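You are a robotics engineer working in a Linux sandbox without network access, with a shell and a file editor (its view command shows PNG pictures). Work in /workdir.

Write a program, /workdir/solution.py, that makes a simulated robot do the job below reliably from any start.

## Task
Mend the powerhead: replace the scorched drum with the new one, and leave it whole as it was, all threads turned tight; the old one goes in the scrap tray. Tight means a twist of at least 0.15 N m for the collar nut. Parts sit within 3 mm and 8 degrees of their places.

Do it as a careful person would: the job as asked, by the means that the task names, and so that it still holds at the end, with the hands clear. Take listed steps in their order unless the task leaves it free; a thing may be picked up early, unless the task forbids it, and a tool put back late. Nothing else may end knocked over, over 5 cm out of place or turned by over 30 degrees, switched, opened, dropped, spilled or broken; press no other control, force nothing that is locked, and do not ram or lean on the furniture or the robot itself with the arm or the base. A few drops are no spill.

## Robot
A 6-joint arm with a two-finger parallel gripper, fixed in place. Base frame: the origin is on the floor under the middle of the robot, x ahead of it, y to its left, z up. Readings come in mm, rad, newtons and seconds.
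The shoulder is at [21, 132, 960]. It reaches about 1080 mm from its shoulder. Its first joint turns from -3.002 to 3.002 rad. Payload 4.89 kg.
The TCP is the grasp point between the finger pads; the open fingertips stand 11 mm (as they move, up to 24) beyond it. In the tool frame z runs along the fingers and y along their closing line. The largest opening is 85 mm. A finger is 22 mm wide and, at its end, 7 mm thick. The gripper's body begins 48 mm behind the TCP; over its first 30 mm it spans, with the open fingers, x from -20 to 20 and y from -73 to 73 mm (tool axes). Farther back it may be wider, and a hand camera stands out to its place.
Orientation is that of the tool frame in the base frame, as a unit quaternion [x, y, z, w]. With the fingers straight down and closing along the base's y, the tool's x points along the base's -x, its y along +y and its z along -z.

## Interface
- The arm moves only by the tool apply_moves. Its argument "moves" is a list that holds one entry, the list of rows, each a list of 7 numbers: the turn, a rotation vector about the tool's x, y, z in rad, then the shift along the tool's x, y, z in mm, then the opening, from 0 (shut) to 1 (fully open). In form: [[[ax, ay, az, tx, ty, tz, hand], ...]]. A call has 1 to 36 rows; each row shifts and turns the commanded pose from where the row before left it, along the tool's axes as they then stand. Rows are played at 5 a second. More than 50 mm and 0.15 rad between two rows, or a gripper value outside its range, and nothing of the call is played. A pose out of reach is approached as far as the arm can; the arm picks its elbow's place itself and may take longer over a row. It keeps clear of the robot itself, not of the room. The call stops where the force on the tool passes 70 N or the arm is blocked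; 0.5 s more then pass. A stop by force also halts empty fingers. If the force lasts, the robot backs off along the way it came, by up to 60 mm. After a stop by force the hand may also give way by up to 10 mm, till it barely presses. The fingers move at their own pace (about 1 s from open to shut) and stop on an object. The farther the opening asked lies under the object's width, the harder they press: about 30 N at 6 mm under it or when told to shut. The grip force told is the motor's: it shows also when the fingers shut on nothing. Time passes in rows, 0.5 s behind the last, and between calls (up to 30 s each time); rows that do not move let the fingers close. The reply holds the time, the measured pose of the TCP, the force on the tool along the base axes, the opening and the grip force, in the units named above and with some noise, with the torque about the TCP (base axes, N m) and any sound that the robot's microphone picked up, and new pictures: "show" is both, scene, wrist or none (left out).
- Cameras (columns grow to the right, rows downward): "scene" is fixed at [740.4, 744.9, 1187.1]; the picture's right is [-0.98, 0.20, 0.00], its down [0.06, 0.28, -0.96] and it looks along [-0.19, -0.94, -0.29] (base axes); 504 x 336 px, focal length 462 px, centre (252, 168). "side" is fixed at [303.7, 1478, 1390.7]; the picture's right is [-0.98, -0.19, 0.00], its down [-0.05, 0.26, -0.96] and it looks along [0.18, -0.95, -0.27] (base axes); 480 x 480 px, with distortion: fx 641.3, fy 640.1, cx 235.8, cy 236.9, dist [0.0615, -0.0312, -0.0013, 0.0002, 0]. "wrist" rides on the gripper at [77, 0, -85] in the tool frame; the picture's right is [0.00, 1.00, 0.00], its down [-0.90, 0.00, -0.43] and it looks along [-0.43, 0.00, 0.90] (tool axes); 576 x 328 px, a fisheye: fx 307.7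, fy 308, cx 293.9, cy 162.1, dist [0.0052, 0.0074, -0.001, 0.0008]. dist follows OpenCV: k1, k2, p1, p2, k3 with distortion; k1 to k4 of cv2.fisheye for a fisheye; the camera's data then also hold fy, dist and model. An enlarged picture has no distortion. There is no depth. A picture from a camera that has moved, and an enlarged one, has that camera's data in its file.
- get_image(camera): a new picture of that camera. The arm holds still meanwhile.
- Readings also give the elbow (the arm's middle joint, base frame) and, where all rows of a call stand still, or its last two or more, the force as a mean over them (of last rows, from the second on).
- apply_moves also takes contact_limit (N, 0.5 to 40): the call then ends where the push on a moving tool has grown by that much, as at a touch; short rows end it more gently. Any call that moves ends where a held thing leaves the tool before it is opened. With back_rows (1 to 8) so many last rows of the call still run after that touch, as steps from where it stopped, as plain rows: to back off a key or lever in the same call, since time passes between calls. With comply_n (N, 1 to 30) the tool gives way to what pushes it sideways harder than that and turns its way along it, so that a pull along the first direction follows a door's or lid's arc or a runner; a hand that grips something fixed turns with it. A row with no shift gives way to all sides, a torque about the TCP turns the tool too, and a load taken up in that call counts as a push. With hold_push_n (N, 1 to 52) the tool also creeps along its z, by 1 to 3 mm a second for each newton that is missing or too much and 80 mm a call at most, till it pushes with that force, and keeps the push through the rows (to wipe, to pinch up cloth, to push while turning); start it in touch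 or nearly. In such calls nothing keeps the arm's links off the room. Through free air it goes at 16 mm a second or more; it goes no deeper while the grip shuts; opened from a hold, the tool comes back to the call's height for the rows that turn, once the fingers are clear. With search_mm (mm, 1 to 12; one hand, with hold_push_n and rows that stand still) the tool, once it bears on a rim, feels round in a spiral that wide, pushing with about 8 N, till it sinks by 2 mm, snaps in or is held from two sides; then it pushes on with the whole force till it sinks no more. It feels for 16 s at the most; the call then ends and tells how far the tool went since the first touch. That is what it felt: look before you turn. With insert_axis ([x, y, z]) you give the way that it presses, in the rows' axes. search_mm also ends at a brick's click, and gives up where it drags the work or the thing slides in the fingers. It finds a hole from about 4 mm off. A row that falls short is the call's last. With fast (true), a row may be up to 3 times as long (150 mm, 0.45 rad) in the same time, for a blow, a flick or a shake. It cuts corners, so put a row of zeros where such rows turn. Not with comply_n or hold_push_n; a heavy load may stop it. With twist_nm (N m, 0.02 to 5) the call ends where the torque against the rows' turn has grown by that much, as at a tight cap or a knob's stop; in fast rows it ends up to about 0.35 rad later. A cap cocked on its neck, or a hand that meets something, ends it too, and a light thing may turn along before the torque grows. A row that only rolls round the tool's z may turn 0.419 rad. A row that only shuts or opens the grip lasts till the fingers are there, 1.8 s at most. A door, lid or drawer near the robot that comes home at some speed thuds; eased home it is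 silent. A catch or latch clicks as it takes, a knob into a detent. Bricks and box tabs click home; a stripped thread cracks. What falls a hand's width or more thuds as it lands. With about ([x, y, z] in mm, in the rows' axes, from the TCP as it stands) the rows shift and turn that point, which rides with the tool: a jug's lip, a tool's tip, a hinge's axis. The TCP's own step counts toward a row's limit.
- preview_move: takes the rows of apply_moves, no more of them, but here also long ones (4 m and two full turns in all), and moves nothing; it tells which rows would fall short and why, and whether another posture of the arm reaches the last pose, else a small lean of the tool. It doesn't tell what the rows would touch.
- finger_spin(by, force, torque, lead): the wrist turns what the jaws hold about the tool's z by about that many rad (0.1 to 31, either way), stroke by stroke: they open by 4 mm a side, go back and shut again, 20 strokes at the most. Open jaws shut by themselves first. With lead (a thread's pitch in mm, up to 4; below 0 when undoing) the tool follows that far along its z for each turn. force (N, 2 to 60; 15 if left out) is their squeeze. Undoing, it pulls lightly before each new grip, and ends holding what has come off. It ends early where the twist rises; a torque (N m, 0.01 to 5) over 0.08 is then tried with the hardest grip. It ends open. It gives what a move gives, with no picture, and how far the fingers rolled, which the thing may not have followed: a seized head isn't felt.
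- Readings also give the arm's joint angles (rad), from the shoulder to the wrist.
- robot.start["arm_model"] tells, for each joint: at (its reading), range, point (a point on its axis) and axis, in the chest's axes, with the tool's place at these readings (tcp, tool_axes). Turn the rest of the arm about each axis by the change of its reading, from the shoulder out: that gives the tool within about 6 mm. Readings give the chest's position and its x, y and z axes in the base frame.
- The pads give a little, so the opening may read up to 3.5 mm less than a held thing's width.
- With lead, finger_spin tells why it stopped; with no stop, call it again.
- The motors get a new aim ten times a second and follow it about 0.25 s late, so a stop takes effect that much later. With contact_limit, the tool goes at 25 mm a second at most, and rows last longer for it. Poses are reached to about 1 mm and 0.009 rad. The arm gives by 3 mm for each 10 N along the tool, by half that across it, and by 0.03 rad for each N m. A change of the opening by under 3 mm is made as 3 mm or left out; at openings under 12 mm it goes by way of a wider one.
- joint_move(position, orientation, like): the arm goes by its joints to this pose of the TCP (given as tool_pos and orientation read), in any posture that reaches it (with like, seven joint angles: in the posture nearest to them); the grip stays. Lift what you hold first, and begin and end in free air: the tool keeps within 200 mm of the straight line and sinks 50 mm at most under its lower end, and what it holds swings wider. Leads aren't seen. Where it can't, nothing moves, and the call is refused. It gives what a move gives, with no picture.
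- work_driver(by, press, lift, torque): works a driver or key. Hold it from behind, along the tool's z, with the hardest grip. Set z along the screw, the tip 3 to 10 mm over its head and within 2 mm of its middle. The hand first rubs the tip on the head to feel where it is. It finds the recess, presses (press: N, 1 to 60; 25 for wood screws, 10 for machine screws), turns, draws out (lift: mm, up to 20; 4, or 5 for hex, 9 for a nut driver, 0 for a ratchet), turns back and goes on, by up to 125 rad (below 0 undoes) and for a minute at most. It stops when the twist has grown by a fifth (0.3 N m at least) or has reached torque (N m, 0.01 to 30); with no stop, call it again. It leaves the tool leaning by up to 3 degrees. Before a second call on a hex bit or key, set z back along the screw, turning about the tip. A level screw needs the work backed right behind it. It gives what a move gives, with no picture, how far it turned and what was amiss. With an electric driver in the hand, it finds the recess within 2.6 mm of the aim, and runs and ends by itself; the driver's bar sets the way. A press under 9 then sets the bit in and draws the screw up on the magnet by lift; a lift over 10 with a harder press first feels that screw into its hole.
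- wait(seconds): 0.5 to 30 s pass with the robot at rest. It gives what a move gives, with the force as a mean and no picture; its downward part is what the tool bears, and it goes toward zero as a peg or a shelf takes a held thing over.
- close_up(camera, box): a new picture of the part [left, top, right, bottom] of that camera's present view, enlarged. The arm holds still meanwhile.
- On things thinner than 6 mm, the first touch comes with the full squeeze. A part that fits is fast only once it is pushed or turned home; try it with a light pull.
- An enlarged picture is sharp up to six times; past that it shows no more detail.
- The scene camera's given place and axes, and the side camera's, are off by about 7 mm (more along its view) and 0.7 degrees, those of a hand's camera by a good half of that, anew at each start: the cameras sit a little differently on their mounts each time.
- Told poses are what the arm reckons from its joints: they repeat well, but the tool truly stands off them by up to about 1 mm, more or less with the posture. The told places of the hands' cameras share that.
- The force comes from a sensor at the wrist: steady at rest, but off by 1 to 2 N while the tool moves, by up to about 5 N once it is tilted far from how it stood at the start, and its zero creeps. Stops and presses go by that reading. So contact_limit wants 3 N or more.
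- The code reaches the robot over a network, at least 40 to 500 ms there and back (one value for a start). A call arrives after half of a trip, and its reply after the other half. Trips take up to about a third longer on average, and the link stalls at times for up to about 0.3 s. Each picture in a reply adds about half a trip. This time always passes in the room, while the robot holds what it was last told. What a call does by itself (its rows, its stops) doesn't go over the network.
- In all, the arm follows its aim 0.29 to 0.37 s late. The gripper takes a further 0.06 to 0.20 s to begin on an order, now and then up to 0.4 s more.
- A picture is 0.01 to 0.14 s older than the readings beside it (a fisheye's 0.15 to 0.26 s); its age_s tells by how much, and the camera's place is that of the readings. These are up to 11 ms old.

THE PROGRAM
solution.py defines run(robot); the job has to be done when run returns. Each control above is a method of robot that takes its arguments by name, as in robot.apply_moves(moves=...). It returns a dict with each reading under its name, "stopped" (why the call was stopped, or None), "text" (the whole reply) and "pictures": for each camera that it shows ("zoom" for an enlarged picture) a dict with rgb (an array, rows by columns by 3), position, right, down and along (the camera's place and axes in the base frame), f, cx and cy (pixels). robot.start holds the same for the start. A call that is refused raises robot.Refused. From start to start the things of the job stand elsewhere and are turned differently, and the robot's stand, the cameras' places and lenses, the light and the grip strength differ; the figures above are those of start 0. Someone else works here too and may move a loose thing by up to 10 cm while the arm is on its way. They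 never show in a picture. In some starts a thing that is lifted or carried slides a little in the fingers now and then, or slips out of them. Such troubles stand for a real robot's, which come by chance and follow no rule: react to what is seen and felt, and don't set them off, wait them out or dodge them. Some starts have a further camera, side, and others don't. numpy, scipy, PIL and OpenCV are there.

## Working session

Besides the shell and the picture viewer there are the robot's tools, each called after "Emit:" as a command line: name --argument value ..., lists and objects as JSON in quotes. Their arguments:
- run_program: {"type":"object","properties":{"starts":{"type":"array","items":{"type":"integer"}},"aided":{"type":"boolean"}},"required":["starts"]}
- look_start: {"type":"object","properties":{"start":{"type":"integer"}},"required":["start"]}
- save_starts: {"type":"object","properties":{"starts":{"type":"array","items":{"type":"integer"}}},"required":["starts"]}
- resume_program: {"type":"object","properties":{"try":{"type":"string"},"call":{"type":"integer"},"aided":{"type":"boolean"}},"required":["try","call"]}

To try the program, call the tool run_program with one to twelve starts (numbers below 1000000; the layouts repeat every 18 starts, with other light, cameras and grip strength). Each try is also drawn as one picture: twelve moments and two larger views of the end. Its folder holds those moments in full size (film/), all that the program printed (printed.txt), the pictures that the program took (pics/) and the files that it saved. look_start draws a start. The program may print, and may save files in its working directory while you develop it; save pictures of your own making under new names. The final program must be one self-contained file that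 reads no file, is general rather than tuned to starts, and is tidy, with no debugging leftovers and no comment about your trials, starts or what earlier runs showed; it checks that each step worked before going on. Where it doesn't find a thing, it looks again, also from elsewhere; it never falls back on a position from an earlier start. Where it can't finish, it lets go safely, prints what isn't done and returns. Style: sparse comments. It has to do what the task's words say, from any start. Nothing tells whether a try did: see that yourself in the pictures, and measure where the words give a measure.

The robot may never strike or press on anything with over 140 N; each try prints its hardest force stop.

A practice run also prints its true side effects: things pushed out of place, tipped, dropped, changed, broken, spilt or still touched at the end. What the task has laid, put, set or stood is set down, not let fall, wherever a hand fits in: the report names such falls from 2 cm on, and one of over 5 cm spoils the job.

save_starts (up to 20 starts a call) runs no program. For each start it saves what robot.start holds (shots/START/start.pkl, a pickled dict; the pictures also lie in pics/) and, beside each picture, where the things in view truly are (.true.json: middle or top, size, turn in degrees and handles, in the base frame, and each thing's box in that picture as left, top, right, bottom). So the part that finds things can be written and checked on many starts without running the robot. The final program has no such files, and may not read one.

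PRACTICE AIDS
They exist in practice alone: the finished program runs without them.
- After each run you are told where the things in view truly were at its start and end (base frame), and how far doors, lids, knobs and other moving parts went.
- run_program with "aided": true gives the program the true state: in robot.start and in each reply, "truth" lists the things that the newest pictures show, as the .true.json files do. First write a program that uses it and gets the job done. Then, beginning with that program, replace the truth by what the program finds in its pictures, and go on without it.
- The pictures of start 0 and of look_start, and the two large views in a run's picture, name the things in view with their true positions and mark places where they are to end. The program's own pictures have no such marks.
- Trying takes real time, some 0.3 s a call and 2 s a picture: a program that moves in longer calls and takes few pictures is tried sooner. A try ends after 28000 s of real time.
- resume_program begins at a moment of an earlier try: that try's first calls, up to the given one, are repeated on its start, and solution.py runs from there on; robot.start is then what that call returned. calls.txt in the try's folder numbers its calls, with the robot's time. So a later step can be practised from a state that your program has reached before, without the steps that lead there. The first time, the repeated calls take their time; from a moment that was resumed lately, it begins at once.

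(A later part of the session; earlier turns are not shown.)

```bash
cd /workdir && wc -l src/*.py build.py dev/*.py && cat build.py && cat src/e_handle.py
```

```text
   345 src/a_vision.py
   180 src/b_arm.py
   185 src/c_bench.py
   325 src/d_find.py
    38 src/dbg.py
   283 src/e_handle.py
   300 src/f_job.py
    10 build.py
    35 dev/cal0.py
    46 dev/ds.py
    21 dev/e1.py
    14 dev/e2.py
     9 dev/e3.py
    15 dev/e4.py
    27 dev/e5.py
    40 dev/e6.py
    31 dev/e7.py
     9 dev/ed.py
    23 dev/ev.py
     6 dev/lg.py
    86 dev/lib0.py
    12 dev/m.py
    14 dev/mont.py
    30 dev/o.py
    17 dev/t1.py
    22 dev/t2.py
    20 dev/t3.py
    19 dev/t4.py
    21 dev/tools.py
    12 dev/tr.py
    77 dev/v0.py
  2272 total
"""build.py [final|dbg] [DROPS=n] [extra src files]"""
import sys,re
dbg=len(sys.argv)<2 or sys.argv[1]!='final'
extra=[a for a in sys.argv[2:] if '=' not in a]
parts=['a_vision.py']+(['dbg.py'] if dbg else [])+['b_arm.py','c_bench.py','d_find.py','e_handle.py','f_job.py']+extra
s=''.join(open('/workdir/src/'+p).read() for p in parts)
for a in sys.argv[2:]:
    if '=' in a: k,v=a.split('='); s=re.sub(rf'^{k} = .*$',f'{k} = {v}  #DBG',s,1,re.M)
if not dbg: s=''.join(l for l in s.splitlines(True) if '#DBG' not in l)
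open('/workdir/solution.py','w').write(s); compile(s,'s','exec'); print(len(s.splitlines()),'lines')

# ---------------------------------------------------------------- handling parts

MOST_LEAN = np.radians(61)
SET_LEAN = np.radians(45)


@dataclass
class Grip:
    cost: float
    tcp: np.ndarray
    axes: np.ndarray
    width: float
    slant: float = 0.  # of the fingers to the part's axis, about their closing line


def slanted(axes, angle):
    return axes @ Rot.from_rotvec([0, angle, 0]).as_matrix()


def righting(part, slant):
    """The tilt with which a part can be set down from a grip at that slant, and the hand's lean then."""
    topples = np.arctan2(part.girth, part.height) - 0.05 * part.height ** 0.5
    tilt = 0. if abs(slant) < SET_LEAN + topples else np.pi / 2 if abs(slant) < SET_LEAN + 1.6 else np.pi
    return tilt, np.clip(slant - np.copysign(tilt, slant), -SET_LEAN, SET_LEAN)


def square_grips(part):
    for spin in part.grip_turns():
        for up in (0, 0.4 * part.depth):
            yield Grip(up / part.depth - 9, part.grip_point() + up * part.axes[:, 2], part.axes @ tool_axes(spin), part.width)


def round_grips(part):
    """Grips across the widest step of a round part, or on its wall, at any slant."""
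    tip, band = tip_length(part.girth), part.pos + part.band[:, None] * part.axes[:, 2]
    uphill = np.arctan2(part.axes[2, 1], part.axes[2, 0])
    for spin, slant in product(fan(uphill, np.pi, SIXTH / 4)[1:], fan(0, np.pi, np.pi / 12)[1:]):
        axes = slanted(part.axes @ tool_axes(spin), slant)
        if -axes[2, 2] < np.cos(MOST_LEAN):
            continue
        tilt, later = righting(part, slant)
        cost = 6 * tilt + np.arccos(min(-axes[2, 2], 1)) + 2 * abs(slant - later) * (tilt == 0) + abs(later) + 3 * abs(axes[2, 1])
        for past, aside in product((10, 7, 4, 2, 0, -2), (0, -4, 4, -8, 8)):
            tcp = band.mean(0) + axes @ [aside, 0, past - tip]
            x, _, z = ((band - tcp) @ axes).T
            covered = ((abs(x) < 10) & (z < tip - 1)).mean() * np.ptp(part.band)
            if covered >= min(3, np.ptp(part.band)):
                yield Grip(cost - 0.3 * min(covered, 9) + 0.05 * abs(aside), tcp, axes, part.girth, slant)
        if part.wall and abs(slant) > 2.8:
            for side in (-1, 1):
                yield Grip(cost - 4, band.mean(0) + axes @ [0, side * part.wall, 1 - tip_length(5)], axes, 5., slant)


class Handler(Workplace):
    """Picks parts up, however they lie, and sets them down."""

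    def usual_yaw(self, part):
        return self.frame.yaw if part is self.cover else self.front

    def pose_for(self, tcp, axes):
        yaw, lean = yaw_and_lean(axes)
        return np.array([*tcp, nearest(yaw, np.mean(self.arm.yaw_limits(tcp))), *lean])

    def has_room(self, things, tcp, axes, width, gap=0.6):
        """Whether the hand can come down on tcp along its fingers and shut there on that width."""
        pose = self.pose_for(tcp, axes)
        low, high = self.arm.yaw_limits(tcp)
        ways = [-back * axes[:, 2] + up * UP for back, up in ((0, 0), (15, 0), (30, 0), (45, 0), (45, 30), (45, 60))]
        cloud = tcp + hand_cloud(width, min(width + 12, FULL_OPEN)) @ axes.T
        spare = np.linalg.norm(pose[4:])
        return (low + spare < pose[3] < high - spare and all(self.arm.reaches(tcp + way, pose[4:]) for way in ways[::3])
                and all(things.gaps(cloud + way).min() > gap for way in ways))

    def plain_yaw(self, part):
        """The yaw at which the part can be gripped from straight above, if any."""
        if part.upright:
            things, usual = self.obstacles(part), self.usual_yaw(part)
            for yaw in sorted(nearest(part.yaw + part.grip_turns(), usual), key=lambda yaw: abs(yaw - usual)):
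                if self.has_room(things, part.grip_point() + UP, tool_axes(yaw), part.width):
                    return self.pose_for(part.pos, tool_axes(yaw))[3]
        return None

    def spot(self, part):
        """Hover over the part and measure where it lies; gives the yaw to grip it with, or None."""
        for _ in range(3):
            yaw = self.plain_yaw(part)
            if yaw is None:
                break
            self.arm.opening = part.width + 20
            self.travel(level(part.grip_point(), part.pos[2] + 50), yaw)
            fit = self.see(part, 10)
            show('spot ' + part.name, fit, part.name)  #DBG
            if fit.score < 0.45:
                break
            moved = apart(fit.pos, part.pos)
            part.put(fit.pos, fit.yaw)
            if moved < 4:
                return self.plain_yaw(part)
        return None

    def shut_on(self, part, width):
        arm = self.arm
        arm.fingers(0)
        if -3.5 < arm.width - width < 1.5:
            self.hold(part)
        return self.held is part

    def hold(self, part):
        self.held, self.grasp_width = part, self.arm.width
        self.grasp = (part.pos - self.arm.pos) @ self.arm.axes
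        self.grasp_axes = self.arm.axes.T @ part.axes
        note('hold', self.grasp, self.arm.width)  #DBG

    def carried(self):
        """The held part, with its pose brought up to date."""
        part = self.held
        part.pos, part.axes = self.arm.pos + self.arm.axes @ self.grasp, self.arm.axes @ self.grasp_axes
        return part

    def withdraw(self, width):
        arm = self.arm
        self.held = None
        arm.fingers(width + 12)
        arm.shift(-28 * arm.axes[:, 2], rest=2)

    def grip(self, part, yaw):
        arm, target = self.arm, part.grip_point()
        arm.opening = part.width + 12
        arm.move(level(target, part.pos[2] + 29), yaw)
        if not arm.move(target + UP * 0.8, step=4, touch=5):
            arm.settle(target, 0.45)
            if self.shut_on(part, part.width):
                fit = self.see(part, 3, 0.1)
                show('gripped ' + part.name, fit, part.name)  #DBG
                if fit.score > 0.4:
                    part.put(fit.pos, fit.yaw)
                    self.hold(part)
                return True
        self.withdraw(part.width)
        return False

    def take(self, part):
        """End with the part upright in the fingers."""
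        failed = []
        for _ in range(12):
            if self.held is part:
                return
            sought = part.lost
            if sought:
                self.search(part)
            yaw = self.spot(part)
            if yaw is not None:
                part.lost = not self.grip(part, yaw)
            elif sought:
                self.rescue(part, failed)
            else:
                part.lost = True
        raise Trouble(f'the {part.name} could not be picked up')

    def lift_out(self):
        """Draw the held part off its shaft or stud, or from under the handle."""
        arm, part, things = self.arm, self.carried(), self.obstacles()
        cloud, aside = part.cloud(), np.zeros(3)
        while things.overhang(cloud + aside):
            aside -= 8 * turn(self.frame.yaw)[:, 0]
        rise = max(things.floors(cloud + aside, part.radius).max() + 5 - cloud[:, 2].min(), 5)
        for way in ([4 * UP, aside] if aside.any() else []) + [rise * UP]:
            if arm.shift(way, step=5, touch=32 if part is self.collar else 12):
                raise Retry(f'the {part.name} is caught on something')

    def resting_tcp(self, place, axes):
        """Where the TCP is when the held part rests with its middle over place."""
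        load = self.load() @ axes.T
        middle = axes @ (self.grasp + self.grasp_axes @ self.held.shape.middle)
        lowest = min(load[:, 2].min(), (hand_cloud(self.arm.width) @ axes.T)[:, 2].min())
        return place - level(middle, lowest)

    def touch_down(self, place, yaw, lean=NO_LEAN):
        arm, part = self.arm, self.held
        goal = self.resting_tcp(place, tool_axes(yaw, lean))
        self.travel(goal + UP * (20 if part is self.cover else 12), yaw, lean)
        if not any(arm.move(goal - UP * depth, step=2.5, touch=4) for depth in (5, 16)):
            raise Retry(f'there is nothing under the {part.name}')
        note('set down', part.name, 'off by', round(arm.pos[2] - goal[2], 1))  #DBG
        self.carried()

    def let_go(self, place):
        part = self.held
        if part.axes[2, 2] > 0.9:
            part.put(level(part.pos, place[2] + part.height), part.yaw)
        else:
            part.lost = True
        self.withdraw(self.arm.width)

    def set_down(self, place, yaw, lean=NO_LEAN):
        self.touch_down(place, yaw, lean)
        self.let_go(place)

    def clear_place(self, part, tilt, lean):
        """A bare spot, and a pose for the hand in which it can set the part down there, with room to take it again."""
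        arm, things, size = self.arm, self.obstacles(), part.shape.size
        places = [self.frame.at(u, v) for u in range(-320, 600, 20) for v in range(-60, 61, 20) if v - size > FRONT_EDGE + 30]
        side = np.sign(self.frame.local(arm.pos)[0] + 30)
        for place in sorted(places, key=lambda p: apart(p, arm.pos) + 500 * (side * self.frame.local(p)[0] < 0)):
            place[2] = things.support(place, size)
            if place[2] > self.z(BOARD_TOP + 1) or not things.flat(place, size + 12):
                continue
            for yaw in self.usual_yaw(part) + np.array([0, 2, -2, 1, -1, 3, -3]) * np.pi / 4:
                axes = slanted(tool_axes(yaw), lean)
                later = [slanted(tool_axes(yaw), angle) for angle in ((SET_LEAN, -SET_LEAN) if tilt else (0,))]
                width = part.girth if tilt else part.width
                if (self.has_room(things, self.resting_tcp(place + 5 * UP, axes), axes, arm.width, 3)
                        and all(self.has_room(things, place + 13 * UP - tip_length(width) * a[:, 2], a, width, 3) for a in later)):
                    return place, self.pose_for(place, axes)
        raise Trouble(f'there is no room to turn the {part.name} over')

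    def turn_up(self, slant):
        """Set the held part down as near upright as the grip allows. On its edge, grip it from the other side and go on."""
        arm, part = self.arm, self.held
        tilt, lean = righting(part, slant)
        place, pose = self.clear_place(part, tilt, lean)
        note('turn up', round(np.degrees(tilt)), round(np.degrees(lean)), loc(place), np.degrees(pose[3:]))  #DBG
        self.touch_down(place, pose[3], pose[4:])
        if tilt == np.pi / 2:
            axis = part.axes[:, 2]
            mirrored = arm.pos - 2 * axis * (axis @ (arm.pos - part.pos) - part.band.mean())
            self.held = None
            arm.fingers(part.girth + 6)
            arm.follow([np.array([*mirrored, pose[3], *-pose[4:]])], rest=2)
            if not self.shut_on(part, part.girth):
                raise Retry(f'the {part.name} has toppled')
            self.lift_out()
            self.touch_down(place, pose[3], pose[4:])
        self.let_go(place)

    def rescue(self, part, failed):
        """Bring a part that lies askew or out of the way to a bare spot."""
        arm, things = self.arm, self.obstacles(part)
        outward = tool_axes(self.usual_yaw(part))[:, 0]
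        grips = [grip for grip in (*square_grips(part), *(() if part is self.cover else round_grips(part)))
                 if -grip.axes[2, 2] > np.cos(MOST_LEAN)
                 and not any(np.linalg.norm(grip.tcp - g.tcp) < 12 and np.abs(grip.axes - g.axes).max() < 0.3 for g in failed)]
        grips.sort(key=lambda grip: grip.cost - 0.2 * grip.axes[:, 0] @ outward)
        grip = next((grip for grip in grips if self.has_room(things, grip.tcp, grip.axes, grip.width)), None)
        part.lost = True
        if grip is None:
            note('no grip', part.name, len(grips))  #DBG
            return
        pose, fingers = self.pose_for(grip.tcp, grip.axes), grip.axes[:, 2]
        note('rescue', part.name, 'slant', round(np.degrees(grip.slant)), 'w', round(grip.width), 'cost', round(grip.cost, 1), loc(grip.tcp), np.degrees(pose[3:]))  #DBG
        arm.opening = min(grip.width + 12, FULL_OPEN)
        self.travel(grip.tcp - 45 * fingers, pose[3], pose[4:], past=part)
        if not arm.move(grip.tcp - 3 * fingers, step=4, touch=5):
            arm.settle(within=0.5)
            arm.move(grip.tcp, step=1, touch=4)
        try:
            if np.linalg.norm(arm.pos - grip.tcp) > 4 or not self.shut_on(part, grip.width):
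                raise Retry(f'the {part.name} was missed')
            part.lost = False
            self.lift_out()
            self.turn_up(grip.slant)
        except Retry as trouble:
            note('RESCUE FAILED', trouble, arm.width)  #DBG
            failed.append(grip)
            if self.held:
                self.carried()
            part.lost = True
            self.withdraw(grip.width)

    def again(self, part, step):
        """Do a step with the part, and begin it anew from where the part then is if it goes wrong."""
        for attempt in range(8):
            try:
                return step()
            except Retry as trouble:
                note('RETRY', part.name, trouble, loc(self.arm.pos))  #DBG
                if attempt == 7:
                    raise
                if self.held and isinstance(trouble, Slipped):
                    self.carried().lost = True
                    self.held = None
```

```bash
cd /workdir && cat src/a_vision.py src/b_arm.py
```

```text
"""Replace the scorched clutch drum of the powerhead. Lengths are in mm, angles in rad."""
from dataclasses import dataclass
from itertools import product

import cv2
import numpy as np
from scipy.ndimage import maximum_filter, maximum_filter1d, minimum_filter
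from scipy.optimize import least_squares, minimize
from scipy.spatial.transform import Rotation as Rot

UP = np.array([0., 0., 1.])
SIXTH = np.pi / 3
CHANCE = 0.2  # how well an edge matches clutter


class Trouble(Exception):
    """A step did not work."""


class Retry(Trouble):
    """A step did not work, but can be begun again."""


class Slipped(Retry):
    """The held part left the fingers."""


def turn(angle):
    c, s = np.cos(angle), np.sin(angle)
    return np.array([[c, -s, 0], [s, c, 0], [0, 0, 1.]])


def nearest(angle, to, period=2 * np.pi):
    return to + (angle - to + period / 2) % period - period / 2


def apart(a, b):
    return float(np.hypot(a[0] - b[0], a[1] - b[1]))


def level(point, z):
    return np.array([point[0], point[1], z], float)


def fan(middle, half, step):
    n = int(np.ceil(half / step))
    return middle + np.arange(-n, n + 1) * step


def circle(diameter, sides=24, at=(0, 0)):
    a = (np.arange(sides) + 0.5) * 2 * np.pi / sides
    return diameter / 2 * np.column_stack([np.cos(a), np.sin(a)]) + at


def hexagon(flats):
    return circle(flats * 2 / np.sqrt(3), 6)


def oblong(length, width, at=(0, 0)):
    return np.array([[1, 1], [-1, 1], [-1, -1], [1, -1]]) * [length / 2, width / 2] + at


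# ---------------------------------------------------------------- seeing

class View:
    """A picture with its camera, corrected by the measured error of the mount."""

    def __init__(self, pic, mount=np.zeros(6)):
        self.pic = pic
        axes = np.array([pic['right'], pic['down'], pic['along']], float)
        self.pos = np.asarray(pic['position'], float) + mount[:3] @ axes
        self.axes = Rot.from_rotvec(mount[3:]).as_matrix() @ axes

    def pixel(self, points):
        pic = self.pic
        x, y, z = np.moveaxis((points - self.pos) @ self.axes.T, -1, 0)
        if pic.get('model') == 'fisheye':
            r = np.hypot(x, y) + 1e-9
            t = np.arctan2(r, z)
            k = t * np.polyval([*pic['dist'][::-1], 1], t * t) / r
        else:
            k = 1 / np.maximum(z, 1e-3)
        return np.stack([pic['cx'] + pic['f'] * k * x, pic['cy'] + pic.get('fy', pic['f']) * k * y], -1)

    def shows(self, points):
        q = self.pixel(points)
        return bool((q > 4).all() and (q < np.array(self.pic['rgb'].shape[1::-1]) - 4).all())

    def colours(self, points):
        rgb = self.pic['rgb']
        x, y = np.moveaxis(np.clip(self.pixel(points), 0, np.array(rgb.shape[1::-1]) - 1).astype(int), -1, 0)
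        return rgb[y, x].astype(float)

    def plan(self, centre, half, res):
        """The level plane round centre as seen from straight above, at res pixels a mm."""
        n = int(round(half * res))
        steps = np.arange(-n, n + 1) / res
        grid = np.stack([*np.meshgrid(steps, steps), np.zeros((2 * n + 1,) * 2)], -1)
        q = (self.pixel(grid + centre) - 0.5).astype(np.float32)
        rgb = self.pic['rgb'].astype(np.float32)
        density = min(np.linalg.norm(q[n, n + 1] - q[n, n]), 12)
        if density > 1.3:
            rgb = cv2.GaussianBlur(rgb, (0, 0), 0.45 * density)
        image = cv2.remap(rgb, q[..., 0], q[..., 1], cv2.INTER_LINEAR, borderMode=cv2.BORDER_REPLICATE)
        return image, ((q > 0) & (q < np.array(rgb.shape[1::-1]) - 1)).all(-1)


def rim(corners, z=0., facing=False, spacing=0.2):
    """An outline: edge points as x, y, z, outward heading, and whether they show only on the camera's side."""
    sides = []
    for p, q in zip(corners, np.roll(corners, -1, 0)):
        n = max(round(np.linalg.norm(q - p) / spacing), 1)
        rest = np.tile([z, np.arctan2(p[0] - q[0], q[1] - p[1]), facing], (n, 1))
        sides.append(np.column_stack([p + (q - p) * (np.arange(n)[:, None] + 0.5) / n, rest]))
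    return np.vstack(sides)


def ring(diameter, z=0., facing=False):
    return rim(circle(diameter, int(diameter * 16)), z, facing)


def join(*outlines):
    return np.vstack(outlines)


def heading(angles):
    return np.column_stack([np.cos(angles), np.sin(angles), np.zeros(len(angles))])


def edge_field(image, seen):
    """Edge directions as doubled-angle vectors, about 1 long on every clear edge."""
    soft = cv2.GaussianBlur(np.sqrt(image + 8), (0, 0), 1.2)
    gx, gy = cv2.Sobel(soft, -1, 1, 0) / 8, cv2.Sobel(soft, -1, 0, 1) / 8
    xx, yy, xy = (gx * gx).sum(-1), (gy * gy).sum(-1), (gx * gy).sum(-1)
    size = np.sqrt(xx + yy) + 1e-6
    weight = seen / (size * np.hypot(cv2.dilate(size, np.ones((7, 7), np.uint8)), 0.06))
    return np.dstack([(xx - yy) * weight, 2 * xy * weight]).astype(np.float32)


def sketch(points, tangents, eye):
    """Where edge points fall on the level plane through the origin, their doubled-angle normals, and their length."""
    a, b = (p[:, :2] - (eye - p)[:, :2] * (p[:, 2] / (eye - p)[:, 2])[:, None] for p in (points, points + 0.1 * tangents))
    run = (b - a) @ [1, 1j] + 1e-9
    normals = -run * run / abs(run) / abs(run).sum()
    return a, np.column_stack([normals.real, normals.imag]), 10 * abs(run).sum()


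def stencil(outline, yaw, eye):
    points, outward = outline[:, :3] @ turn(yaw).T, heading(outline[:, 3] + yaw)
    sight = eye - points
    keep = (outline[:, 4] == 0) | ((sight * outward).sum(1) > 0.2 * np.hypot(sight[:, 0], sight[:, 1]))
    return sketch(points[keep], np.cross(UP, outward[keep]), eye)[:2]


def kernel(xy, vectors, n):
    out = np.zeros((2 * n + 1, 2 * n + 1, 2), np.float32)
    cell, frac = np.divmod(xy + n, 1)
    cell = cell.astype(int)
    for dx, dy in ((0, 0), (0, 1), (1, 0), (1, 1)):
        share = np.abs((1 - dx - frac[:, 0]) * (1 - dy - frac[:, 1]))
        np.add.at(out, (cell[:, 1] + dy, cell[:, 0] + dx), vectors * share[:, None])
    return out


def vertex(a, b, c):
    return float(np.clip(0.5 * (a - c) / min(a - 2 * b + c, -1e-9), -1, 1))


@dataclass
class Fit:
    pos: np.ndarray
    yaw: float
    score: float


def best(fits):
    return max(fits, key=lambda fit: fit.score)


def match(view, outline, centre, span, res, yaws=(0.,)):
    """Where, within span of centre and at its height, the outline lies best on the picture's edges."""
    stencils = [stencil(outline, yaw, view.pos - centre) for yaw in yaws]
    n, m = int(max(np.abs(xy).max() for xy, _ in stencils) * res) + 2, int(span * res) + 1
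    field = edge_field(*view.plan(centre, (n + m) / res, res))
    maps = np.array([cv2.matchTemplate(field, kernel(xy * res, normals, n), cv2.TM_CCORR) for xy, normals in stencils])
    inner = maps[:, 1:-1, 1:-1]
    k, j, i = np.add(np.unravel_index(inner.argmax(), inner.shape), (0, 1, 1))
    shift = np.array([i - m + vertex(*maps[k, j, i - 1:i + 2]), j - m + vertex(*maps[k, j - 1:j + 2, i]), 0])
    yaw = yaws[k]
    if 0 < k < len(yaws) - 1:
        yaw += vertex(*maps[k - 1:k + 2, j - 1:j + 2, i - 1:i + 2].max((1, 2))) * (yaws[1] - yaws[0])
    return Fit(centre + shift / res, float(yaw), float(maps[k, j, i]))


def measure(view, outline, centre, span, yaw=0., slack=0., res=6.):
    """A coarse match, then a fine one; the yaw is sought within slack."""
    size = np.abs(outline[:, :2]).max()
    step = min(0.1, 3 / res / size * 2)
    fit = match(view, outline, centre, span, res / 3, fan(yaw, slack, step))
    return match(view, outline, fit.pos, 5 / res, res, fan(fit.yaw, step if slack else 0, step / 4))


def along_sight(view, points, z):
    away = points - view.pos
    return view.pos + away * (z - view.pos[2]) / away[..., 2:]


def biggest_patch(view, tone, centre, half, res):
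    """Middle and area of the largest patch of a colour on the level plane round centre."""
    image, seen = view.plan(centre, half, res)
    mask = cv2.morphologyEx((tone(*np.moveaxis(image, -1, 0)) & seen).astype(np.uint8), cv2.MORPH_OPEN, np.ones((3, 3)))
    count, _, stats, middles = cv2.connectedComponentsWithStats(mask)
    if count == 1:
        return centre, 0.
    k = 1 + stats[1:, cv2.CC_STAT_AREA].argmax()
    return centre + np.append((middles[k] - len(mask) // 2) / res, 0), stats[k, cv2.CC_STAT_AREA] / res ** 2


def red(r, g, b):
    return (r > 1.9 * g + 10) & (r > 1.7 * b + 10)


def green(r, g, b):
    return (g > 1.08 * r + 2) & (g > b + 2)


def changes(earlier, view, centre, radius, res=0.8):
    """Spots of about that radius round centre where the view differs from all earlier ones from its place."""
    def soft(of):
        return cv2.GaussianBlur(np.sqrt(of.plan(centre, 230, res)[0] + 8), (0, 0), 1.2)

    new, seen, near = soft(view), view.plan(centre, 230, res)[1], np.ones((3, 3))
    mask = seen.copy()
    for old in map(soft, earlier):
        old *= np.median(new[seen] / old[seen], axis=0)
        mask &= np.maximum(new - cv2.dilate(old, near), cv2.erode(old, near) - new).max(-1) > 0.7
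    share = cv2.GaussianBlur(mask.astype(np.float32), (0, 0), 0.6 * radius * res)
    while share.max() > 0.2:
        peak = cv2.minMaxLoc(share)[3]
        cv2.circle(share, peak, int((radius + 20) * res), 0, -1)
        yield centre + np.append((np.array(peak) - len(mask) // 2) / res, 0)


class Shape:
    """Upright prisms (corners, top, bottom): the solid ones less the hollow ones."""

    def __init__(self, solid, hollow):
        self.solid, self.hollow = solid, hollow
        self.cloud = join(*(rim(corners, z, spacing=16) for corners, *ends in solid for z in ends))[:, :3]
        self.middle = (self.cloud.min(0) + self.cloud.max(0)) / 2
        self.size = np.linalg.norm(self.cloud - self.middle, axis=1).max()
        self.faces = [[(rim(c, spacing=1e9), top, bottom) for c, top, bottom in prisms] for prisms in (solid, hollow)]
        spacing, edges = self.size / 16, []
        for corners, top, bottom in solid + hollow:
            for z in (top, bottom):
                loop = rim(corners, z, spacing=spacing)
                out = heading(loop[:, 3])
                real = sum(self.holds(loop[:, :3] + a * out + b * UP) for a in (-0.1, 0.1) for b in (-0.1, 0.1)) % 2 == 1
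                step = np.linalg.norm(corners - np.roll(corners, 1, 0), axis=1).sum() / len(loop)
                edges.append(np.hstack([loop[:, :3], step * np.cross(UP, out), 0 * out, 0 * out])[real])
            outs = heading(rim(corners, spacing=1e9)[:, 3])
            for corner, a, b in zip(corners, outs, np.roll(outs, 1, 0)):
                line = np.array([level(corner, z) for z in np.arange(bottom + spacing / 2, top, spacing)]).reshape(-1, 3)
                line = line[self.holds(line - 0.1 * (a + b)) != self.holds(line + 0.1 * (a + b))]
                smooth = a @ b > 0.9
                edges.append(np.hstack([line, np.tile([*(spacing * UP), *(a * smooth), *(b * smooth)], (len(line), 1))]))
        self.edges = np.vstack(edges)

    def turned(self, axes):
        return (self.cloud - self.middle) @ axes.T

    def holds(self, points, margin=0.):
        def within(prisms, margin):
            inside = np.zeros(points.shape[:-1], bool)
            for sides, top, bottom in prisms:
                out = heading(sides[:, 3])
                between = (points[..., 2] < top - margin) & (points[..., 2] > bottom + margin)
                inside[between] |= (points[between] @ out.T < (sides[:, :3] * out).sum(1) - margin).all(-1)
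            return inside

        return within(self.faces[0], margin) & ~within(self.faces[1], -margin)

    def showing(self, axes, eye):
        """Points and tangents of the edges seen from eye, about the middle of the turned shape."""
        eye = eye @ axes + self.middle
        points, tangents, a, b = np.split(self.edges, 4, axis=1)
        sight = eye - points
        sight /= np.linalg.norm(sight, axis=1)[:, None]
        keep = (a * sight).sum(1) * (b * sight).sum(1) <= 0
        rays = points[keep] + np.geomspace(0.03, 1.8, 14)[:, None, None] * self.size * sight[keep]
        keep[keep] = ~self.holds(rays, 0.05).any(0)
        return (points[keep] - self.middle) @ axes.T, tangents[keep] @ axes.T


def locate(views, shape, centre, span, attitudes, things):
    """Score, middle and axes of the shape, however it lies among the things, from several views."""
    res = 14 / shape.size
    n, m = 30, int(1.7 * span * res)
    fields = {k: [edge_field(*view.plan(centre, (n + m) / res, k * res)) for view in views] for k in (1, 2, 4)}
    eyes = [view.pos - centre for view in views]
    across = fan(0, span, 1 / res)
    grid = np.stack(np.meshgrid(across, across, fan(0, 0.7 * span, 1.5 / res)), -1)
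    ground = things.floors(centre + grid[:, :, 0].reshape(-1, 3)).reshape(grid.shape[:2]) - centre[2]
    over_lowest, over_highest = (grid[..., 2] - spread(ground, 29)[..., None] for spread in (minimum_filter, maximum_filter))
    cells = [np.clip(np.rint((along_sight(view, centre + grid, centre[2]) - centre)[..., :2] * res) + m, 0, 2 * m).astype(int)
             @ [1, 2 * m + 1] for view in views]

    def guess(axes):
        drop, total = -shape.turned(axes)[:, 2].min(), 0
        rests = (over_lowest > drop - 1.5 / res) & (over_highest < drop + 1.5 / res)
        if not rests.any():
            return -np.inf, np.zeros(3), axes
        for eye, field, cell in zip(eyes, fields[1], cells):
            xy, normals, length = sketch(*shape.showing(axes, eye), eye)
            total += (cv2.matchTemplate(field, kernel(xy * res, normals, n), cv2.TM_CCORR).ravel()[cell[rests]] - CHANCE) * length
        return total.max(), grid[rests][total.argmax()], axes

    def polish(offset, axes, k):
        edges = [shape.showing(axes, eye - offset) for eye in eyes]

        def cost(x):
            twist, total = Rot.from_rotvec(x[3:] / shape.size).as_matrix().T, 0
            for (points, tangents), eye, field in zip(edges, eyes, fields[k]):
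                xy, normals, length = sketch(points @ twist + offset + x[:3], tangents @ twist, eye)
                cell = (xy * k * res + len(field) // 2).astype(np.float32)
                total -= ((cv2.remap(field, cell[None], None, cv2.INTER_LINEAR)[0] * normals).sum() - CHANCE) * length
            return total / len(views) / (2 * np.pi * shape.size)

        simplex = np.vstack([np.zeros(6), np.eye(6)]) * 2 / (k * res)
        found = minimize(cost, simplex[0], method='Nelder-Mead', options=dict(initial_simplex=simplex, xatol=0.05, fatol=1e-3))
        offset, axes = offset + found.x[:3], Rot.from_rotvec(found.x[3:] / shape.size).as_matrix() @ axes
        cloud = centre + offset + shape.turned(axes)
        return -found.fun - 2 * things.sunk(cloud), offset, axes

    def pick(guesses, count):
        ranked = sorted(guesses, key=lambda guess: -guess[0])
        flat = [[g for g in ranked if side * g[2][2, 2] > 0.98][:1] for side in (1, -1)]
        return ranked[:count] + [g for g in sum(flat, []) if g[0] < ranked[count - 1][0]]

    guesses = list(map(guess, attitudes))
    for count, k in ((16, 1), (8, 2), (3, 4), (1, 4)):
        guesses = [polish(offset, axes, k) for _, offset, axes in pick(guesses, count)]
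    DBG['alts'] = [(round(g[0], 2), round(np.degrees(np.arccos(g[2][2, 2])))) for g in guesses]  #DBG
    score, offset, axes = pick(guesses, 1)[0]
    return score, centre + offset, axes

# ---------------------------------------------------------------- moving

FULL_OPEN = 85.
NO_LEAN = np.zeros(3)


def tool_axes(yaw, lean=NO_LEAN):
    """Fingers down and the camera's side towards yaw, then tipped by the rotation vector lean."""
    return Rot.from_rotvec(lean).as_matrix() @ turn(yaw) @ np.diag([1., -1., -1.])


def yaw_and_lean(axes):
    hinge = np.cross(-UP, axes[:, 2])
    lean = hinge * np.arctan2(np.linalg.norm(hinge), -axes[2, 2]) / max(np.linalg.norm(hinge), 1e-9)
    x = Rot.from_rotvec(-lean).apply(axes[:, 0])
    return np.arctan2(x[1], x[0]), lean


def tip_length(opening):
    return float(np.interp(opening, [0, 20, 30, 40, 55, 70, 85], [23.8, 24.1, 23.5, 22.4, 19.8, 16, 11]))


def hand_cloud(*openings):
    """Points on the hand's surface, in the tool's axes."""
    points = [(*xy, z) for z, size in ((-95, 78), (-140, 78), (-190, 80), (-240, 120)) for xy in circle(size, 10)]
    points += [(x, y, z) for x, half, z in ((96, 17, -90), (70, 17, -78), (-58, 22, -84), (20, 24, -48), (-20, 24, -48))
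               for y in (-half, 0, half)]
    for opening in openings:
        tip, half = tip_length(opening), opening / 2
        finger = [(11, half + out, tip - back) for out, back in ((0, 0), (7, 0), (0, 12), (8, 12), (0, 25), (12, 25))]
        finger += [(18, half + 14, tip - 36), (18, half + 32, tip - 40), (20, 63 + 0.24 * half, -50)]
        points += [(a * x, b * y, z) for x, y, z in finger for a in (-1, 0, 1) for b in (-1, 1)]
    return np.array(points, float)


class Arm:
    """A pose is seven numbers: the TCP, the yaw (not wrapped) and the lean."""

    def __init__(self, robot):
        self.robot = robot
        self.read(robot.start)
        self.aim = self.pose.copy()
        self.opening = FULL_OPEN
        self.mount = np.zeros(6)
        self.lens = robot.start['pictures']['wrist']
        self.lens_pos = (self.lens['position'] - self.pos) @ self.axes
        self.lens_axes = View(self.lens).axes @ self.axes

        model = robot.start['arm_model']
        points, side = np.array(model['point']), np.array(model['axis'][1])
        radial = np.cross(side, UP)
        self.shoulder = points[0] + robot.start['chest position']
        self.offset = (model['tcp'] - points[0]) @ side
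        self.span = sum(np.linalg.norm(np.cross(points[k + 1] - points[k], side)) for k in (2, 3)) - 12
        self.hand_length = np.linalg.norm(np.cross(model['tcp'] - points[5], radial))
        self.wrist_length = (points[6] - points[5]) @ radial
        self.roll_range = min(model['range'][6][1], -model['range'][6][0]) - 0.22

    def read(self, reply):
        self.pos = np.array(reply['tool_pos'], float)
        self.axes = Rot.from_quat(reply['orientation']).as_matrix()
        self.force = np.array(reply.get('mean force', reply['ft_force']), float)
        self.torque = np.array(reply['torque'], float)
        self.width = reply['gripper_width']
        self.stopped = reply['stopped'] or ''
        yaw, lean = yaw_and_lean(self.axes)
        joints = reply['joint angles']
        self.yaw = nearest(yaw, np.pi + joints[0] - joints[6])
        self.pose = np.array([*self.pos, self.yaw, *lean])
        self.reply = reply  #DBG

    def bearing(self, pos):
        away = pos - self.shoulder
        return np.arctan2(away[1], away[0]) - np.arcsin(self.offset / np.hypot(away[0], away[1]))

    def yaw_limits(self, pos):
        middle = np.pi + self.bearing(pos)
        return middle - self.roll_range, middle + self.roll_range

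    def room(self, way):
        """How far the wrist can still roll that way, as a signed angle."""
        return self.yaw_limits(self.pos)[way > 0] - self.aim[3]

    def reaches(self, pos, lean=NO_LEAN):
        fingers = Rot.from_rotvec(lean).apply(-UP)
        wrist = pos - self.hand_length * fingers
        radial = turn(self.bearing(wrist))[:, 0]
        link = np.cross(np.cross(fingers, radial), fingers)
        away = wrist - self.wrist_length * link / np.linalg.norm(link) - self.shoulder
        return np.hypot(away @ radial, away[2]) < self.span

    def within_reach(self, pos):
        while not self.reaches(pos):
            pos = pos + 10 * level(self.shoulder - pos, 0) / apart(self.shoulder, pos)
        return pos

    def play(self, rows, **options):
        rows = [[float(x) for x in row[:6]] + [float(row[6]) / FULL_OPEN] for row in rows]
        for k in range(0, len(rows), 36):
            self.read(self.robot.apply_moves(moves=[rows[k:k + 36]], **options))
            trace(self, len(rows), options, k + 36 >= len(rows))  #DBG
            if self.stopped:
                break
        if self.stopped or np.linalg.norm(self.pos - self.aim[:3]) > 8:
            self.aim = self.pose.copy()
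        if 'left the tool' in self.stopped:
            raise Slipped('a part slipped out of the fingers')

    def still(self, count=1):
        return [[0] * 6 + [self.opening]] * count

    def follow(self, poses, step=45., touch=None, rest=1):
        """Go straight from pose to pose. With touch, stop at that force and tell whether it did."""
        start = self.aim if touch else self.aim + 0.4 * (self.pose - self.aim)
        rows = []
        for a, b in zip([start, *poses], poses):
            way = b - a
            count = int(np.ceil(max(np.linalg.norm(way[:3]) / step, (abs(way[3]) + np.linalg.norm(way[4:])) / 0.14, 1)))
            frames = [tool_axes(p[3], p[4:]) for p in np.linspace(a, b, count + 1)]
            rows += [[*Rot.from_matrix(r.T @ s).as_rotvec(), *(way[:3] @ r / count), self.opening]
                     for r, s in zip(frames, frames[1:])]
        self.aim = poses[-1].copy()
        if touch:
            self.play(rows, contact_limit=float(touch))
            return bool(self.stopped)
        rows = sabotage(self, rows)  #DBG
        self.play(rows + self.still(rest))
        if self.stopped:
            raise Retry(f'the arm was stopped on its way ({self.stopped})')
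        return False

    def move(self, pos, yaw=None, **options):
        return self.follow([np.array([*pos, self.aim[3] if yaw is None else yaw, *self.aim[4:]])], **options)

    def shift(self, by, **options):
        return self.move(self.aim[:3] + by, **options)

    def settle(self, pos=None, within=0.35):
        """Correct the aim until the readings agree with it."""
        if pos is not None:
            self.aim[:3] = pos
        for attempt in range(7):
            miss = self.aim[:3] - self.pos
            twist = Rot.from_matrix(self.axes.T @ tool_axes(self.aim[3], self.aim[4:])).as_rotvec()
            if max(np.hypot(*miss[:2]), abs(miss[2]) / 1.5, np.abs(twist).max() * 45) < within + 0.03 * attempt:
                return
            gain = 0.9 if np.linalg.norm(miss) > 1.2 else 0.6
            self.play([[*(0.5 * twist), *(gain * miss @ self.axes), self.opening]])

    def roll_rows(self, angle, rise=0., step=0.41):
        count = int(abs(angle) / step) + 1
        self.aim[2:4] += rise, angle
        return [[0, 0, -angle / count, 0, 0, -rise / count, self.opening] for _ in range(count)]

    def roll_to(self, yaw):
        self.play(self.roll_rows(yaw - self.aim[3]) + self.still())

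    def fingers(self, opening):
        self.opening = float(np.clip(opening, 0, FULL_OPEN))
        self.play(self.still(2))

    def view(self, reply, name):
        note_truth(reply, self)  #DBG
        return View({**reply['pictures'][name], 'position': self.pos + self.axes @ self.lens_pos}, self.mount)

    def picture(self):
        return self.view(self.robot.get_image(camera='wrist'), 'wrist')

    def close_up(self, point, radius):
        right, down, along = self.lens_axes @ self.axes.T
        eye = View({**self.lens, 'position': self.pos + self.axes @ self.lens_pos,
                    'right': right, 'down': down, 'along': along}, self.mount)
        size = np.array(self.lens['rgb'].shape[1::-1])
        half = max(radius * self.lens['f'] / np.linalg.norm(point - eye.pos), 45)
        middle = np.clip(eye.pixel(point), 12, size - 12)
        sides = np.minimum(half, np.minimum(middle, size - middle))
        box = [int(x) for x in (*(middle - sides), *(middle + sides))]
        return self.view(self.robot.close_up(camera='wrist', box=box), 'zoom')
```

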